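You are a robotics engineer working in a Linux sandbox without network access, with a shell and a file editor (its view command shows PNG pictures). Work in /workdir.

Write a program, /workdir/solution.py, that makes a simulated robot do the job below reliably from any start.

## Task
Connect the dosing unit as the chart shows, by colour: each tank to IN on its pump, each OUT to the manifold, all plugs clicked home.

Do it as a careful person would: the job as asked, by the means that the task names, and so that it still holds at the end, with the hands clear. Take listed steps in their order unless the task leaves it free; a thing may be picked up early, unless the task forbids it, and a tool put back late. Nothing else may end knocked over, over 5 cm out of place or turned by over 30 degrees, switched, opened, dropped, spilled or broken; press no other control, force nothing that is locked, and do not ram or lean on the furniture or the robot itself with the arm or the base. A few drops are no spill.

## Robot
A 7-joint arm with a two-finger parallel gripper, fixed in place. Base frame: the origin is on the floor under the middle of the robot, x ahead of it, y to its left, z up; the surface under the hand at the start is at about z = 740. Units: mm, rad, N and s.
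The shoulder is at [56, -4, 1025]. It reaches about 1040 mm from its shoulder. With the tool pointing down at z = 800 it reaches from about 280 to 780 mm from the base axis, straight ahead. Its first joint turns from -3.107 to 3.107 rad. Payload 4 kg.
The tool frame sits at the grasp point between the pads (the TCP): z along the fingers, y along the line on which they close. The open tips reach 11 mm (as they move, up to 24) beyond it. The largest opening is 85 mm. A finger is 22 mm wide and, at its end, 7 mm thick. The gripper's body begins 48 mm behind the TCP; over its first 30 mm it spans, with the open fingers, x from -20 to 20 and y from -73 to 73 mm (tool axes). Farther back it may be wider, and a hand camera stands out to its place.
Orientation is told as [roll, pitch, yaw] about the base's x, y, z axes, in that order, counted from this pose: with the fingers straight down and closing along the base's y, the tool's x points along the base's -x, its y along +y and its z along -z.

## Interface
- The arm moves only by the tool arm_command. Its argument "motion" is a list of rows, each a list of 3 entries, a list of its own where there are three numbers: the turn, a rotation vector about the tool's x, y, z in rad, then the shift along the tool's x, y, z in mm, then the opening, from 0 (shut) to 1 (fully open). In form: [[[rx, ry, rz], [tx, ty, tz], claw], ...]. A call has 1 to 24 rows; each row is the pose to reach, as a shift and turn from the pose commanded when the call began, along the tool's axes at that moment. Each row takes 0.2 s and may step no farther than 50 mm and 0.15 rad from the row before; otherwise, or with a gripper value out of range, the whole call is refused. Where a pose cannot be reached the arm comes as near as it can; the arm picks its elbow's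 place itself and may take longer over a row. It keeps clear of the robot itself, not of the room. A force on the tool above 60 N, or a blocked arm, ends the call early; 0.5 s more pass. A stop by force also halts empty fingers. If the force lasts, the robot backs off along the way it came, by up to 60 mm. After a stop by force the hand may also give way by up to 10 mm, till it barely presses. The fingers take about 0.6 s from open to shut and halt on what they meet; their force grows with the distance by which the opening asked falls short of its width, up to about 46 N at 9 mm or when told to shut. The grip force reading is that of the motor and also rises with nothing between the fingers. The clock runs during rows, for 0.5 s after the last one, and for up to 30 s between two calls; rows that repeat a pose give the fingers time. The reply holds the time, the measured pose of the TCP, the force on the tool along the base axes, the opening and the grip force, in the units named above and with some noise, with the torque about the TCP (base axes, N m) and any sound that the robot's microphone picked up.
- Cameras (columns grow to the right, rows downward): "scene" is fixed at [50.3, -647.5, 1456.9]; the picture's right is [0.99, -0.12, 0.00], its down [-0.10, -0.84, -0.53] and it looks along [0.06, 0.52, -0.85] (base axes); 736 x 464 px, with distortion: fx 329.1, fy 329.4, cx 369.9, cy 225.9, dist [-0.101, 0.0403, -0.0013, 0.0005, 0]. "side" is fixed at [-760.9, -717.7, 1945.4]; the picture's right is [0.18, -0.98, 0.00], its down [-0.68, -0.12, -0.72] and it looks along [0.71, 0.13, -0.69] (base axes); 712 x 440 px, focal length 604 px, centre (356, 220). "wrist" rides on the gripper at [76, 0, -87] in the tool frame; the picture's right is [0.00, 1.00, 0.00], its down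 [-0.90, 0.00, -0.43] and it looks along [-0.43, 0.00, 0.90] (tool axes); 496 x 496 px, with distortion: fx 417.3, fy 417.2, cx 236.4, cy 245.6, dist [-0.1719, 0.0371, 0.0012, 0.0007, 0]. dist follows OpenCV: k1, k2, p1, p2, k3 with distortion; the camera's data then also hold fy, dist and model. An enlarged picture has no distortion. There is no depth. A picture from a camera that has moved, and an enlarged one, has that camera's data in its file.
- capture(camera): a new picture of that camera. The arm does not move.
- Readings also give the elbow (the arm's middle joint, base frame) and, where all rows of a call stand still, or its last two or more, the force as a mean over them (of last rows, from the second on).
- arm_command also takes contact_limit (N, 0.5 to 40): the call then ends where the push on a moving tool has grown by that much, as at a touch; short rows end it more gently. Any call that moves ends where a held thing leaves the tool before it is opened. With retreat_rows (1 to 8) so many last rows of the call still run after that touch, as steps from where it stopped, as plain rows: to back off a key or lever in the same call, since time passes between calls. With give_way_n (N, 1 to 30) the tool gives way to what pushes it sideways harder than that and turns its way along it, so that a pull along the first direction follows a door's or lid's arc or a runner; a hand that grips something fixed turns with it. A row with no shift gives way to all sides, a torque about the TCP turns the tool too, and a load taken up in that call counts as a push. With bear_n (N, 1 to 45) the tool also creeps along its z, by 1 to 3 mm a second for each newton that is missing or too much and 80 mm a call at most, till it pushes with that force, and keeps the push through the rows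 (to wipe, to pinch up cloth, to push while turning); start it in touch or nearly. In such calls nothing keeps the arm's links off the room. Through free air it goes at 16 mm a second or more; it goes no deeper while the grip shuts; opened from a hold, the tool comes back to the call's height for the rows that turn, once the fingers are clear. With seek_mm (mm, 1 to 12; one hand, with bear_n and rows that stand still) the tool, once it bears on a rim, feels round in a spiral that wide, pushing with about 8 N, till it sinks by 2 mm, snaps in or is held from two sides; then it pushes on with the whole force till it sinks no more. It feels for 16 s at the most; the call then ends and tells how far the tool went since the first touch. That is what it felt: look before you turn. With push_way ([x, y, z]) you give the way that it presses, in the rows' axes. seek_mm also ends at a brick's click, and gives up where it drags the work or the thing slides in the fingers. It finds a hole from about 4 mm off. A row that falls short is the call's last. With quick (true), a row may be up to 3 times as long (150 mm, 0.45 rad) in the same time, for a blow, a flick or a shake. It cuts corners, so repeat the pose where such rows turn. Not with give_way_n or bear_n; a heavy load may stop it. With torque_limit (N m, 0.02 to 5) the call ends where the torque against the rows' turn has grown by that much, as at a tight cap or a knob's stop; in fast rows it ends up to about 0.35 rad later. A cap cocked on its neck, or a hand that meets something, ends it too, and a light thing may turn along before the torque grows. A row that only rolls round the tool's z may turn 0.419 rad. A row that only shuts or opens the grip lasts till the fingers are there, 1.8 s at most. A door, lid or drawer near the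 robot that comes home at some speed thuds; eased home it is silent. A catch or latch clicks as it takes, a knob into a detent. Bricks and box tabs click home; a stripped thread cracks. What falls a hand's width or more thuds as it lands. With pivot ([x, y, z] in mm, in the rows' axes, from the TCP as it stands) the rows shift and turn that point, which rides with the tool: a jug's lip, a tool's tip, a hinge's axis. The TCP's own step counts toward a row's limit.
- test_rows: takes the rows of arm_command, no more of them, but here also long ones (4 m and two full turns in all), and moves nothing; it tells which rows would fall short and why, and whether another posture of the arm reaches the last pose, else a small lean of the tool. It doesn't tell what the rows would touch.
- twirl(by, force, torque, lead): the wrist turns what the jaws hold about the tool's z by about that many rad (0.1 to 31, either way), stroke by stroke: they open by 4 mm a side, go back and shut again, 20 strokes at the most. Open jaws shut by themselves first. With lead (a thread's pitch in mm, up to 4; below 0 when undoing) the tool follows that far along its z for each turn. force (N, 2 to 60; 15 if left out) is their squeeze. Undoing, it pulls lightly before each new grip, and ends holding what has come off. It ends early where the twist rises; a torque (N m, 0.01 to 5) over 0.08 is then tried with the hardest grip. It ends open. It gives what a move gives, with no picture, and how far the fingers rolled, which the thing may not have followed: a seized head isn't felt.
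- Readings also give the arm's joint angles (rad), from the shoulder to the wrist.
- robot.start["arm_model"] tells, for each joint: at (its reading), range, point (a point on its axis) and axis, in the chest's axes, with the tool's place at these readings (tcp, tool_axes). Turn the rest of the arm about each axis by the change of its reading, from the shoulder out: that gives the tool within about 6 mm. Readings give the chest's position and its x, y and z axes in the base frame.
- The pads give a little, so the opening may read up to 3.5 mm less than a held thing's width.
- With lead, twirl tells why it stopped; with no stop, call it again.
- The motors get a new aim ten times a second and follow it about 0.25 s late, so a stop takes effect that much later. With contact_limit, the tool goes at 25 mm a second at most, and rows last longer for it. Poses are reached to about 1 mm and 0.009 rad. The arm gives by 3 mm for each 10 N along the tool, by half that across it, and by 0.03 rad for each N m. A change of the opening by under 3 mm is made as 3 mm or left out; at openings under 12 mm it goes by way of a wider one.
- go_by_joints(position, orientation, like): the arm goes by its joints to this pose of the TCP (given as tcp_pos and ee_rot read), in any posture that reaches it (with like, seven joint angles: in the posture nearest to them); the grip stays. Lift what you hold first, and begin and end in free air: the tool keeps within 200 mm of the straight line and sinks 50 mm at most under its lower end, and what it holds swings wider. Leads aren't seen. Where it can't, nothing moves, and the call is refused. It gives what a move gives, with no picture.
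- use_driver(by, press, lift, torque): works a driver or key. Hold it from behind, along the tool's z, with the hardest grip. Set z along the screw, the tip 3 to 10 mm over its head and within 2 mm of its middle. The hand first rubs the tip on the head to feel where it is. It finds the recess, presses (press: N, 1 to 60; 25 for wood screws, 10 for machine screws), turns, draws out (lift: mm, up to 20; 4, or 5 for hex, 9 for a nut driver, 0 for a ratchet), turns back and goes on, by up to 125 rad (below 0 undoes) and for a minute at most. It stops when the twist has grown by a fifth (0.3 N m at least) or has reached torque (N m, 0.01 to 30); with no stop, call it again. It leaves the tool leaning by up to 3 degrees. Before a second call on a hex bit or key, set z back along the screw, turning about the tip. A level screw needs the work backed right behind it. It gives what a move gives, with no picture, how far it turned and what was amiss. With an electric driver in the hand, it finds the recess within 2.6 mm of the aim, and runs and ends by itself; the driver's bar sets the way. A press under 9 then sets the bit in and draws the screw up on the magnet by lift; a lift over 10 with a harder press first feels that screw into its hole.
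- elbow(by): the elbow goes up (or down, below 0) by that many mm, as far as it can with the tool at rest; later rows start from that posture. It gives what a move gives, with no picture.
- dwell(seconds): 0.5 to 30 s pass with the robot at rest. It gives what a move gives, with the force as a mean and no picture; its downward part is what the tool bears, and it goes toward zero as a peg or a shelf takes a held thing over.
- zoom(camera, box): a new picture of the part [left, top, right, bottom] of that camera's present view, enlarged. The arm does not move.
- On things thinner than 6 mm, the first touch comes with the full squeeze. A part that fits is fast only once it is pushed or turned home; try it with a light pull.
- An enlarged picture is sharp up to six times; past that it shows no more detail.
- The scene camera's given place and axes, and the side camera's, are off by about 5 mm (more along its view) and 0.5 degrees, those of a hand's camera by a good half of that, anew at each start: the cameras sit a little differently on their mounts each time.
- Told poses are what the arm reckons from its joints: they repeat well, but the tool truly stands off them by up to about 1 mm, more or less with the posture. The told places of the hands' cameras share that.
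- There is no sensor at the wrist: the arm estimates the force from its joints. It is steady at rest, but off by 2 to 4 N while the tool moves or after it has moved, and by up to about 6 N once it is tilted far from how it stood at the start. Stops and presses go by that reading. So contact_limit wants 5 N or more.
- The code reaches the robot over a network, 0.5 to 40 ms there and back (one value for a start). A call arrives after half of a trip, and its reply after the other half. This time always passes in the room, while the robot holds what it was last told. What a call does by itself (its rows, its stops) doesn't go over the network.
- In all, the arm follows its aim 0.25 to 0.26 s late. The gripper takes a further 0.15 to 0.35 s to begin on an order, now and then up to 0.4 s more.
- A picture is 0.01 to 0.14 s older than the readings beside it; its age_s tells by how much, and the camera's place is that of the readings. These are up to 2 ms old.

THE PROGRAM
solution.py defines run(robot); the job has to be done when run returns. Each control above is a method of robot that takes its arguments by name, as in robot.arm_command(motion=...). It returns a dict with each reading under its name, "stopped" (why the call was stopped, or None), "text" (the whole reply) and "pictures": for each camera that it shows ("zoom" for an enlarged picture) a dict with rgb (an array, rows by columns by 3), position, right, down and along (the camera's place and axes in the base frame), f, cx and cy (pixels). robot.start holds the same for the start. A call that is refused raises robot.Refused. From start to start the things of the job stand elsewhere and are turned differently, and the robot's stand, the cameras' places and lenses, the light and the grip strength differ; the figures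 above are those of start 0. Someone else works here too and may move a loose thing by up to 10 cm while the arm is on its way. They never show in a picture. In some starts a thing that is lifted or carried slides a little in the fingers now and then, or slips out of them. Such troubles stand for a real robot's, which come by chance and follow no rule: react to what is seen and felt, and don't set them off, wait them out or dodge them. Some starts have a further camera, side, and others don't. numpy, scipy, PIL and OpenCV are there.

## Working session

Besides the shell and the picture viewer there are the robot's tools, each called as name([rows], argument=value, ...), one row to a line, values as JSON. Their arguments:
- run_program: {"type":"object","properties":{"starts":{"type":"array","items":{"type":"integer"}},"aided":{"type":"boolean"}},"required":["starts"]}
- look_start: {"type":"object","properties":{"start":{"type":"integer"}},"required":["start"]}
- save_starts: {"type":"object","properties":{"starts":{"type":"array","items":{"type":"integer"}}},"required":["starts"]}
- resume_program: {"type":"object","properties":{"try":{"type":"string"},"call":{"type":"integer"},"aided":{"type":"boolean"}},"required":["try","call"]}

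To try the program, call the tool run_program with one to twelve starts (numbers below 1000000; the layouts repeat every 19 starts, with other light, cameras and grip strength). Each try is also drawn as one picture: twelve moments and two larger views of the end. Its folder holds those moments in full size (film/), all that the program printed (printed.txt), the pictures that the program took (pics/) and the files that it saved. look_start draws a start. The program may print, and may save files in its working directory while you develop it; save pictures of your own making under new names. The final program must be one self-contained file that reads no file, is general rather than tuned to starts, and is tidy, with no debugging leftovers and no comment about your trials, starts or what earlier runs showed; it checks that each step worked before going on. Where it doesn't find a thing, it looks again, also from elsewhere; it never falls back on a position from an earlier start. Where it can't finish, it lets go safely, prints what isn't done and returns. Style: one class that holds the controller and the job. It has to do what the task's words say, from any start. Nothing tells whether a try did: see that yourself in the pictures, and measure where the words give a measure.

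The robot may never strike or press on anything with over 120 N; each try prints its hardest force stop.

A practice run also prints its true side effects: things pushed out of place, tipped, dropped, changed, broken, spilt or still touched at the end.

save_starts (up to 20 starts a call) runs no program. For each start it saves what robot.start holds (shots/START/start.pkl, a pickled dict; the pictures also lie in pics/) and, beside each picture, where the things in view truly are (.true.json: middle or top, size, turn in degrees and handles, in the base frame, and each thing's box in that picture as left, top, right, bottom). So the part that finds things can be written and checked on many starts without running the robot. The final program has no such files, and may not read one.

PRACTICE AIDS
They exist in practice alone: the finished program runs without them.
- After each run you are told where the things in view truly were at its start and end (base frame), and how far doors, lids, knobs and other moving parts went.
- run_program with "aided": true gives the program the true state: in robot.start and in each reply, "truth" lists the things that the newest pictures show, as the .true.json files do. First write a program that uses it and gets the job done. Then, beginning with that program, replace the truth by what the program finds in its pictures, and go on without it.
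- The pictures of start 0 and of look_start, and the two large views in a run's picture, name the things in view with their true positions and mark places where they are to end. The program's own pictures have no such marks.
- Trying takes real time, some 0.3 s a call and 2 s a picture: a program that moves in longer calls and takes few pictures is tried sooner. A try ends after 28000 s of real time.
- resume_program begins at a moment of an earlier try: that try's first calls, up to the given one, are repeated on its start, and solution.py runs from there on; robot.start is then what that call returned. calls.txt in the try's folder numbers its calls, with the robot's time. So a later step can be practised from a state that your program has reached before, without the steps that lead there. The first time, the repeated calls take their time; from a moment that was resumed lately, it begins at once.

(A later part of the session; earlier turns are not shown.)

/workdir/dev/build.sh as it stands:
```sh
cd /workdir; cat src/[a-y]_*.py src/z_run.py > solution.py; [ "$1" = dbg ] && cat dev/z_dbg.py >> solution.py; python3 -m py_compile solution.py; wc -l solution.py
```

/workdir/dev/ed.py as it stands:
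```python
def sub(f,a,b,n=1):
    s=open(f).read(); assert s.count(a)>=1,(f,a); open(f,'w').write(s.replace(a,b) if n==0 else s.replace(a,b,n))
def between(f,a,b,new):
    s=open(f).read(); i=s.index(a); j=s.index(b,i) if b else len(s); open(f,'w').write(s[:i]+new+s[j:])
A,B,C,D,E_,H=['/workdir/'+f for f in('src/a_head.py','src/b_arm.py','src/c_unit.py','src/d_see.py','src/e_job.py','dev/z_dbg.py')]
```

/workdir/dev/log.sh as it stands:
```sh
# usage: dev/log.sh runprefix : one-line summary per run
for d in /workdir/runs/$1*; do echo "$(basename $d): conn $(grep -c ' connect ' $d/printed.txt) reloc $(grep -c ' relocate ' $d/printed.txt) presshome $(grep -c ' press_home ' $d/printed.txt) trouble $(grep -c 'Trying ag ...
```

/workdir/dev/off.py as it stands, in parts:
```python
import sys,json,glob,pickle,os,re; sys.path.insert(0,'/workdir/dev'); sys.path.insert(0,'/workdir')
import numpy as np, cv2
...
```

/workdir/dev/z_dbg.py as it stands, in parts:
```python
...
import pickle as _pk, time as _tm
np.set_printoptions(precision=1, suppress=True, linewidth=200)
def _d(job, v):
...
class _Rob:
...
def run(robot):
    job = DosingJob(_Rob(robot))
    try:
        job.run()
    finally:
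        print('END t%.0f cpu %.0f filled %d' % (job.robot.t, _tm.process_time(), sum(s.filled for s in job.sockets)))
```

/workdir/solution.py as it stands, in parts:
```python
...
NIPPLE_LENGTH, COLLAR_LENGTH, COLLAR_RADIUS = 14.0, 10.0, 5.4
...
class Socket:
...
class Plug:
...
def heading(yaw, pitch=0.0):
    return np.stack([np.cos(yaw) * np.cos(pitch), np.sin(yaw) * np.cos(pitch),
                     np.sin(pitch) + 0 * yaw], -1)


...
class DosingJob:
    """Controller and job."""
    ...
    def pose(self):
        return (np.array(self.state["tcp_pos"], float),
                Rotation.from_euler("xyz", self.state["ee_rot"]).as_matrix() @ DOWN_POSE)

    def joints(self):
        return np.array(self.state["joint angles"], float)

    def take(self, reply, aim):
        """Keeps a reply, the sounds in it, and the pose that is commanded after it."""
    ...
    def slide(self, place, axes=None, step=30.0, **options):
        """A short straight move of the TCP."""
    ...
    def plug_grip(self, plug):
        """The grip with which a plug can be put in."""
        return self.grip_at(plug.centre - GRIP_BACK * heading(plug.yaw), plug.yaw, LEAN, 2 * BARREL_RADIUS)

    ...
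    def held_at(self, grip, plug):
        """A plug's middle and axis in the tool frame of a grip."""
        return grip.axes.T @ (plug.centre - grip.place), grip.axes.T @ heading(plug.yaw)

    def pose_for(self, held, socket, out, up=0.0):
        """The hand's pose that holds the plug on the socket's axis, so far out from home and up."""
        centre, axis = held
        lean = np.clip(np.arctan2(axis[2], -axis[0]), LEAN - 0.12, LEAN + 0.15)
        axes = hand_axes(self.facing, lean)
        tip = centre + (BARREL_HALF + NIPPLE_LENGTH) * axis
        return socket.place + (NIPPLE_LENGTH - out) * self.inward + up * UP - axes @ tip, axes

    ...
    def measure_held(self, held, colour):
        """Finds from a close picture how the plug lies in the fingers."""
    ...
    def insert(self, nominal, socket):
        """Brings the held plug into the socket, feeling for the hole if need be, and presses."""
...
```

```bash
cd /workdir; ls runs/010_start39 | head -30; head -70 runs/010_start39/printed.txt; sed -n 1,5p runs/010_start39/calls.txt
```

```text
calls.txt
film
film.png
job_0043.pkl
job_0049.pkl
job_0073.pkl
job_0149.pkl
job_0226.pkl
job_0302.pkl
job_0380.pkl
job_0393.pkl
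job_0419.pkl
job_0496.pkl
job_0536.pkl
job_0559.pkl
job_0604.pkl
job_0625.pkl
job_0715.pkl
job_0798.pkl
job_0880.pkl
job_0961.pkl
pics
printed.txt
solution.py
#10 t8 calibrate 
    err [-0.6  1.1 -1.6  1.4  5.2  5.3] bench 740.3 dist 561 facing 0
    #49 n=1 -> y[314, 103, 8]/-8°>225 s0.86 yellow IN
#53 t89 relocate y[314, 104, 8]/-8°>225 s0.97 yellow IN
#53 t89 shift grip[313, 113, 25] w16 lean0 y[314, 90, 8]/-45° s-0.93
    #61 grip[313, 113, 25] w16 lean0 dz 0.3 width 15.6
    #73 n=2 -> y[313, 90, 8]/-31°>219 s0.85 yellow IN
#77 t158 connect y[312, 91, 8]/-31°>219 s0.97 yellow IN
    #82 2view y[312, 91, 7]/-31°>219 s0.86 moved [-0.2 -0.4 -0.9] pitch 1
    #87 grip[305, 103, 27] w16 lean32 dz 0.2 width 16.0
    #93 held d(along,top,side)=0.2 0.7 0.3 pitch 0.8 yaw 0.3 w=16.0
    #97 press 20  snap=False tip [-0.5 -4.   0. ] -> [-0.3 -5.1 -3. ] F=[ 0.6 15.8  4. ] 1s
    #98 press 32  snap=False tip [-0.3 -5.1 -3. ] -> [-0.7 -8.5 -5.4] F=[ 2.3 28.9  5.6] 1s
    #99 press 45  snap=False tip [-0.7 -8.5 -5.4] -> [ -0.7 -14.4  -7.5] F=[ 2.3 39.9  6.1] 1s
    #103 gap yellow IN 8.0
    #108 gap yellow IN 7.4
#109 t208 press_home yellow IN 7.40
    #113 press 45  snap=False tip [-0.1 16.6 -3.1] -> [-0.8 16.3 -5.4] F=[ 2.5 28.2 10.1] 1s
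    #120 gap yellow IN 7.4
#121 t226 press_home yellow IN 7.40
    #125 press 45  snap=False tip [-0.2 16.4 -3.5] -> [-0.7 16.5 -5.4] F=[ 2.8 28.5  7.4] 1s
    #132 gap yellow IN 7.7
#133 t244 press_home yellow IN 7.70
    #137 press 45  snap=False tip [-0.4 17.2 -2.8] -> [-0.9 17.2 -4.9] F=[ 2.4 28.2 10.3] 1s
    #144 gap yellow IN 7.2
    #149 n=1 -> y[204, 33, 8]/-3°>S s0.87 yellow tank
#153 t273 connect y[204, 32, 8]/-4°>S s0.93 yellow tank
    #158 2view y[204, 32, 7]/-4°>S s0.86 moved [-0.2 -0.2 -0.8] pitch -2
    #163 grip[203, 46, 27] w16 lean32 dz 0.3 width 15.6
    #170 held d(along,top,side)=0.9 -0.3 -0.1 pitch 0.4 yaw -0.1 w=15.6
    #174 press 20  snap=False tip [-0.3 -6.1 -0.2] -> [-0.3 -9.9 -0.4] F=[ 2.5 15.1  4.7] 1s
    #175 press 32  snap=False tip [-0.3 -9.9 -0.4] -> [ -0.6 -12.4  -2.9] F=[ 5.2 27.5  6.5] 1s
    #176 press 45  snap=True tip [ -0.6 -12.4  -2.9] -> [ -0.5 -17.6  -3.8] F=[ 7.6 40.   8.4] 1s
    #180 gap yellow tank 2.0
    #185 gap yellow tank 1.7
#186 t314 press_home yellow tank 1.70
    #190 press 45  snap=False tip [ 0.2 10.7 -4.3] -> [-1.  10.5 -5.3] F=[ 6.1 29.2 10.7] 1s
    #197 gap yellow tank 1.4
#198 t329 press_home yellow tank 1.40
    #202 press 45  snap=False tip [ 0.3  9.7 -4.1] -> [-1.2  9.8 -4.9] F=[ 5.6 30.5 10.2] 1s
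    #209 gap yellow tank 1.6
#210 t345 press_home yellow tank 1.60
    #214 press 45  snap=False tip [ 0.  10.1 -3.6] -> [-1.1 10.4 -4.6] F=[ 6.  30.2  9.2] 1s
    #221 gap yellow tank 1.5
    #226 n=1 -> y[423, 73, 8]/-4°>521 s0.90 yellow OUT
#230 t382 connect y[423, 74, 8]/-5°>521 s0.97 yellow OUT
    #235 2view y[423, 73, 7]/-5°>521 s0.86 moved [-0.2 -0.3 -0.9] pitch -1
    #240 grip[422, 88, 27] w16 lean32 dz -0.3 width 16.0
    #246 held d(along,top,side)=0.8 0.5 -0.0 pitch 1.2 yaw 0.2 w=16.0
    #250 press 20  snap=False tip [-0.3 -6.3 -0.5] -> [ -0.4 -10.2  -0.5] F=[-0.7 13.7  4.6] 1s
    #251 press 32  snap=False tip [ -0.4 -10.2  -0.5] -> [ -0.2 -13.8  -3.2] F=[-3.  24.5  5.3] 1s
    #252 press 45  snap=True tip [ -0.2 -13.8  -3.2] -> [ -0.4 -16.4  -3.8] F=[-4.6 42.  11.7] 1s
    #256 gap yellow OUT 2.4
    #261 gap yellow OUT 1.9
#262 t423 press_home yellow OUT 1.90
    #266 press 45  snap=False tip [ 0.1 11.2 -2.8] -> [-0.1 11.2 -3.8] F=[-1.6 31.  14. ] 1s
    #273 gap yellow OUT 1.7
#274 t441 press_home yellow OUT 1.70
    #278 press 45  snap=False tip [-0.1 10.3 -3.2] -> [-0.  10.2 -4.2] F=[-2.3 30.9 11.2] 1s
    #285 gap yellow OUT 1.7
#286 t459 press_home yellow OUT 1.70
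    #290 press 45  snap=False tip [ 0.1 10.7 -3.8] -> [-0.  10.8 -4.9] F=[-0.9 30.9 12.6] 1s
    #297 gap yellow OUT 1.5
    #302 n=1 -> y[538, 72, 8]/-36°>S s0.84 yellow manifold
#306 t488 connect y[538, 72, 8]/-35°>S s0.97 yellow manifold
    #312 2view y[538, 72, 7]/-35°>S s0.87 moved [-0.  -0.4 -0.6] pitch -3
    #317 grip[529, 83, 27] w16 lean32 dz 0.3 width 15.6
    #324 held d(along,top,side)=2.0 -0.2 -0.3 pitch -2.9 yaw 0.1 w=15.6
    #328 press 20  snap=False tip [-0.2 -6.3 -0.4] -> [ -0.2 -10.   -0.7] F=[-3.5 14.5  4.6] 1s
    #329 press 32  snap=False tip [ -0.2 -10.   -0.7] -> [  0.1 -11.6  -3.1] F=[-6.7 30.1  6.6] 1s
1 1.7 s go_by_joints
2 2.4 s arm_command
3 2.5 s capture
4 4.3 s go_by_joints
5 5.1 s arm_command
```

```bash
cd /workdir; grep -h -E "held d|press |gap " runs/009_start21/printed.txt | cut -c1-200 | head -60
```

```text
    #69 held d(along,top,side)=3.0 1.4 -0.4 pitch 1.0 yaw 0.4 w=16.0
    #107 held d(along,top,side)=2.8 0.9 -0.5 pitch 0.7 yaw -0.2 w=16.0
    #115 gap green tank 0.2
    #142 held d(along,top,side)=1.0 1.7 -0.5 pitch 1.5 yaw -0.2 w=15.6
    #150 gap green IN -0.1
    #179 held d(along,top,side)=0.1 1.8 -0.6 pitch 0.7 yaw 0.4 w=16.0
    #187 gap blue tank 0.2
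    #211 held d(along,top,side)=2.5 -0.1 -0.5 pitch 1.9 yaw 0.3 w=15.6
    #219 gap blue IN -0.0
    #253 held d(along,top,side)=2.3 -0.4 -0.4 pitch 1.3 yaw 0.5 w=16.0
    #261 held d(along,top,side)=2.6 -0.8 0.1 pitch -2.2 yaw 0.6 w=16.0
    #269 gap blue manifold 0.1
    #296 held d(along,top,side)=2.3 -1.2 -0.3 pitch 1.2 yaw 0.2 w=15.6
    #304 gap blue OUT 0.4
    #383 held d(along,top,side)=3.2 -0.6 -0.2 pitch 1.7 yaw 0.2 w=16.0
    #391 gap yellow OUT -0.2
    #500 held d(along,top,side)=4.2 -1.0 -0.4 pitch 1.7 yaw 0.9 w=16.0
    #689 held d(along,top,side)=1.5 -0.0 -0.3 pitch -3.0 yaw 0.6 w=15.6
    #697 gap yellow manifold 0.7
```

```bash
cd /workdir
cat > dev/z_dbg.py.new <<'E'
E
rm dev/z_dbg.py.new
python3 - <<'E'
import sys; sys.path.insert(0,'/workdir/dev')
from ed import *
sub(H,"np.set_printoptions(","""import builtins as _bi
_logf = open('log.txt', 'w')
def print(*a, **k):
    _bi.print(*a, file=_logf, flush=True)
np.set_printoptions(""")
sub(H,"""        print('END t%.0f cpu %.0f filled %d' % (job.robot.t, _tm.process_time(), sum(s.filled for s in job.sockets)))""",
"""        for p in (print, _bi.print): p('END t%.0f cpu %.0f filled %d home %d' % (job.robot.t, _tm.process_time(), sum(s.filled for s in job.sockets), sum(s.home for s in job.sockets)))""")
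E
sed -i 's/printed.txt/log.txt/g' dev/log.sh
cat > dev/xp.sh <<'E'
# usage: dev/xp.sh RUN CALL experiment.py  -> solution.py for resume_program
cd /workdir; sh dev/build.sh dbg >/dev/null
python3 - "$1" "$2" >> solution.py <<'P'
import sys,glob,base64
run,call=sys.argv[1],int(sys.argv[2])
ds=sorted(glob.glob('/workdir/runs/'+run+'/job_*.pkl')); ok=[f for f in ds if int(f[-8:-4])<=call] or ds[:1]
print("import base64 as _b64\n_STATE=%r\n_CALL=%d"%(base64.b64encode(open(ok[-1],'rb').read()),call))
print('''def resumed(robot, opening):
    job = DosingJob.__new__(DosingJob); d = _pk.loads(_b64.b64decode(_STATE)); socks = d.pop('sockets')
    job.__dict__.update(d); job.robot = _Rob(robot); job.robot.n = _CALL; job.state = robot.start; job.doubtful = []
    job.sockets = [Socket(*s) for s in socks]
    for i, s in enumerate(job.sockets): s.partner = job.sockets[i ^ 1]
    if 'tcp_pos' not in job.state or job.state['tcp_pos'] is None: job.state = job.robot.dwell(seconds=0.5)
    job.aim = job.pose(); job.opening = float(opening)
    return job''')
P
cat "$3" >> solution.py; python3 -m py_compile solution.py
E
sed -n 88,100p runs/010_start39/calls.txt
cat > dev/x1.py <<'E'
def nominal(job):
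    p = Plug(0, np.array([500., 0, job.bench + 7.3]), heading(0.0)); return job.held_at(job.plug_grip(p), p)
REC = []
def raw(job, place, axes, **o):
    s, f = job.cmd
    r = job.robot.arm_command(motion=[[Rotation.from_matrix(f.T @ axes).as_rotvec().tolist(), (f.T @ (place - s)).tolist(), job.opening / 85]] * 3, **o)
    job.take(r, None); job.cmd = place, axes
    REC.append(dict(cmd=job.cmd, pose=job.pose(), q=job.joints(), F=r['force'], T=r['ft_torque'], w=r['grip_width'], heard=r.get('heard')))
    return r
def show(job, held, socket, tag, ref):
    p, R = job.pose(); U = job.unit_axes
    c = p + R @ held[0]; cc = job.cmd[0] + job.cmd[1] @ held[0]
    o = socket.place - 14 * job.inward
    print('  %s centre %s cmd %s rot(mrad) %s cmdrot %s F %s T %s w %.1f %s %s' % (tag, (c - o) @ U, (cc - o) @ U, 1000 * Rotation.from_matrix(R @ ref.T).as_rotvec() @ U,
          1000 * Rotation.from_matrix(job.cmd[1] @ ref.T).as_rotvec() @ U, np.array(job.state['force']) @ U, 10 * np.array(job.state['ft_torque']) @ U, job.state['grip_width'], job.state.get('heard') or '', job.state['stopped'] or ''))
def push(job, held, socket, gain, step=1.5):
    p0, ref = job.pose_for(held, socket, NIPPLE_LENGTH + 4)
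    job.slide(*job.pose_for(held, socket, NIPPLE_LENGTH + 16), step=10)
    job.slide(p0, ref, step=5)
    job.cmd = job.aim
    line = p0 + ref @ held[0]
    show(job, held, socket, 'start', ref)
    F0 = np.array(job.state['force'])
    for i in range(30):
        p, R = job.pose()
        e = line - (p + R @ held[0]); e -= (e @ job.inward) * job.inward
        er = Rotation.from_matrix(ref @ R.T).as_rotvec()
        cc = job.cmd[0] + job.cmd[1] @ held[0] + gain * e + (step if i > 2 else 2.5) * job.inward
        cR = Rotation.from_rotvec(gain * er).as_matrix() @ job.cmd[1]
        r = raw(job, cc - cR @ held[0], cR)
        show(job, held, socket, '%2d' % i, ref)
        if r.get('heard') or r['stopped'] or (F0 - r['force']) @ job.inward > 44: break
    for i in range(30):
        p, R = job.pose()
        e = line - (p + R @ held[0]); e -= (e @ job.inward) * job.inward
        er = Rotation.from_matrix(ref @ R.T).as_rotvec()
        cc = job.cmd[0] + job.cmd[1] @ held[0] + gain * e - 3 * job.inward
        cR = Rotation.from_rotvec(gain * er).as_matrix() @ job.cmd[1]
        r = raw(job, cc - cR @ held[0], cR)
        show(job, held, socket, 'b%2d' % i, ref)
        if r['stopped'] or (line - job.pose()[0] - job.pose()[1] @ held[0]) @ job.inward > 0: break
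    job.aim = job.cmd
    job.slide(job.aim[0] - 12 * job.inward, step=4)
    job.slide(*job.pose_for(held, socket, 42, 31), step=10)
def run(robot):
    job = resumed(robot, 0)
    try:
        for role, gain in (('IN', 1.0), ('IN', 0.0), ('OUT', 1.0)):
            socket = next(s for s in job.sockets if s.colour == 0 and s.role == role)
            job.slide(*job.pose_for(nominal(job), socket, 42, 31), step=10)
            held = job.measure_held(nominal(job), 0)
            print(role, gain); push(job, held, socket, gain)
    finally:
        _pk.dump(REC, open('rec.pkl', 'wb'))
E
sh dev/xp.sh 010_start39 92 dev/x1.py
```

```text
88 184.8 s arm_command
89 186.7 s go_by_joints
90 188.4 s go_by_joints
91 189.2 s go_by_joints
92 190.3 s dwell
93 190.3 s zoom
94 191.7 s arm_command
95 192.7 s arm_command
96 195.5 s arm_command
97 196.6 s arm_command
98 197.7 s arm_command
99 198.8 s arm_command
100 200.3 s arm_command
```

resume_program(try="010_start39", call=92)

```text
start 39: the program ran to its end; ended at 363 s after 157 calls; force stops 0; side effects: dose yellow0 b is still touched; picture: runs/011_start39/film.png
truly, at the start (base frame, mm): blue hose middle [252.0, 224.0, 744.0]; blue hose plug middle [361.0, 294.0, 748.0], turned -78.0 degrees; blue hose plug middle [380.0, 207.0, 748.0], turned -77.0 degrees; yellow hose middle [340.0, 40.0, 744.0]; yellow hose plug middle [463.0, 70.0, 748.0], turned -97.0 degrees; yellow hose plug middle [458.0, -19.0, 748.0], turned -98.0 degrees; green hose middle [319.0, -72.0, 744.0]; green hose plug middle [457.0, -83.0, 748.0], turned -114.0 degrees; green hose plug middle [382.0, -195.0, 748.0], turned -133.0 degrees; yellow hose middle [360.0, -162.0, 747.0]; yellow hose plug middle [489.0,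 -128.0, 748.0], turned -95.0 degrees; yellow hose plug middle [473.0, -225.0, 749.0], turned -97.0 degrees; green hose middle [343.0, -251.0, 745.0]; green hose plug middle [463.0, -280.0, 748.0], turned -124.0 degrees; green hose plug middle [438.0, -340.0, 748.0], turned -115.0 degrees; blue hose middle [366.0, -521.0, 744.0]
truly, at the end (base frame, mm): blue hose middle [252.0, 224.0, 744.0]; blue hose plug middle [361.0, 294.0, 748.0], turned -78.0 degrees; blue hose plug middle [380.0, 207.0, 748.0], turned -77.0 degrees; yellow hose middle [396.0, 27.0, 764.0]; yellow hose plug middle [521.0, 91.0, 748.0], turned -83.0 degrees; yellow hose plug middle [509.0, -30.0, 811.0], turned -91.0 degrees; green hose middle [319.0, -72.0, 744.0]; green hose plug middle [457.0, -83.0, 748.0], turned -114.0 degrees; green hose plug middle [382.0, -195.0, 748.0], turned -133.0 degrees; yellow hose middle [360.0, -162.0, 747.0]; yellow hose plug middle [489.0, -128.0, 748.0], turned -95.0 degrees; yellow hose plug middle [473.0, -225.0, 749.0], turned -97.0 degrees; green hose middle [343.0, -251.0, 745.0]; green hose plug middle [463.0, -280.0, 748.0], turned -124.0 degrees; green hose plug middle [438.0, -340.0, 748.0], turned -115.0 degrees; blue hose middle [366.0, -521.0, 744.0]
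```

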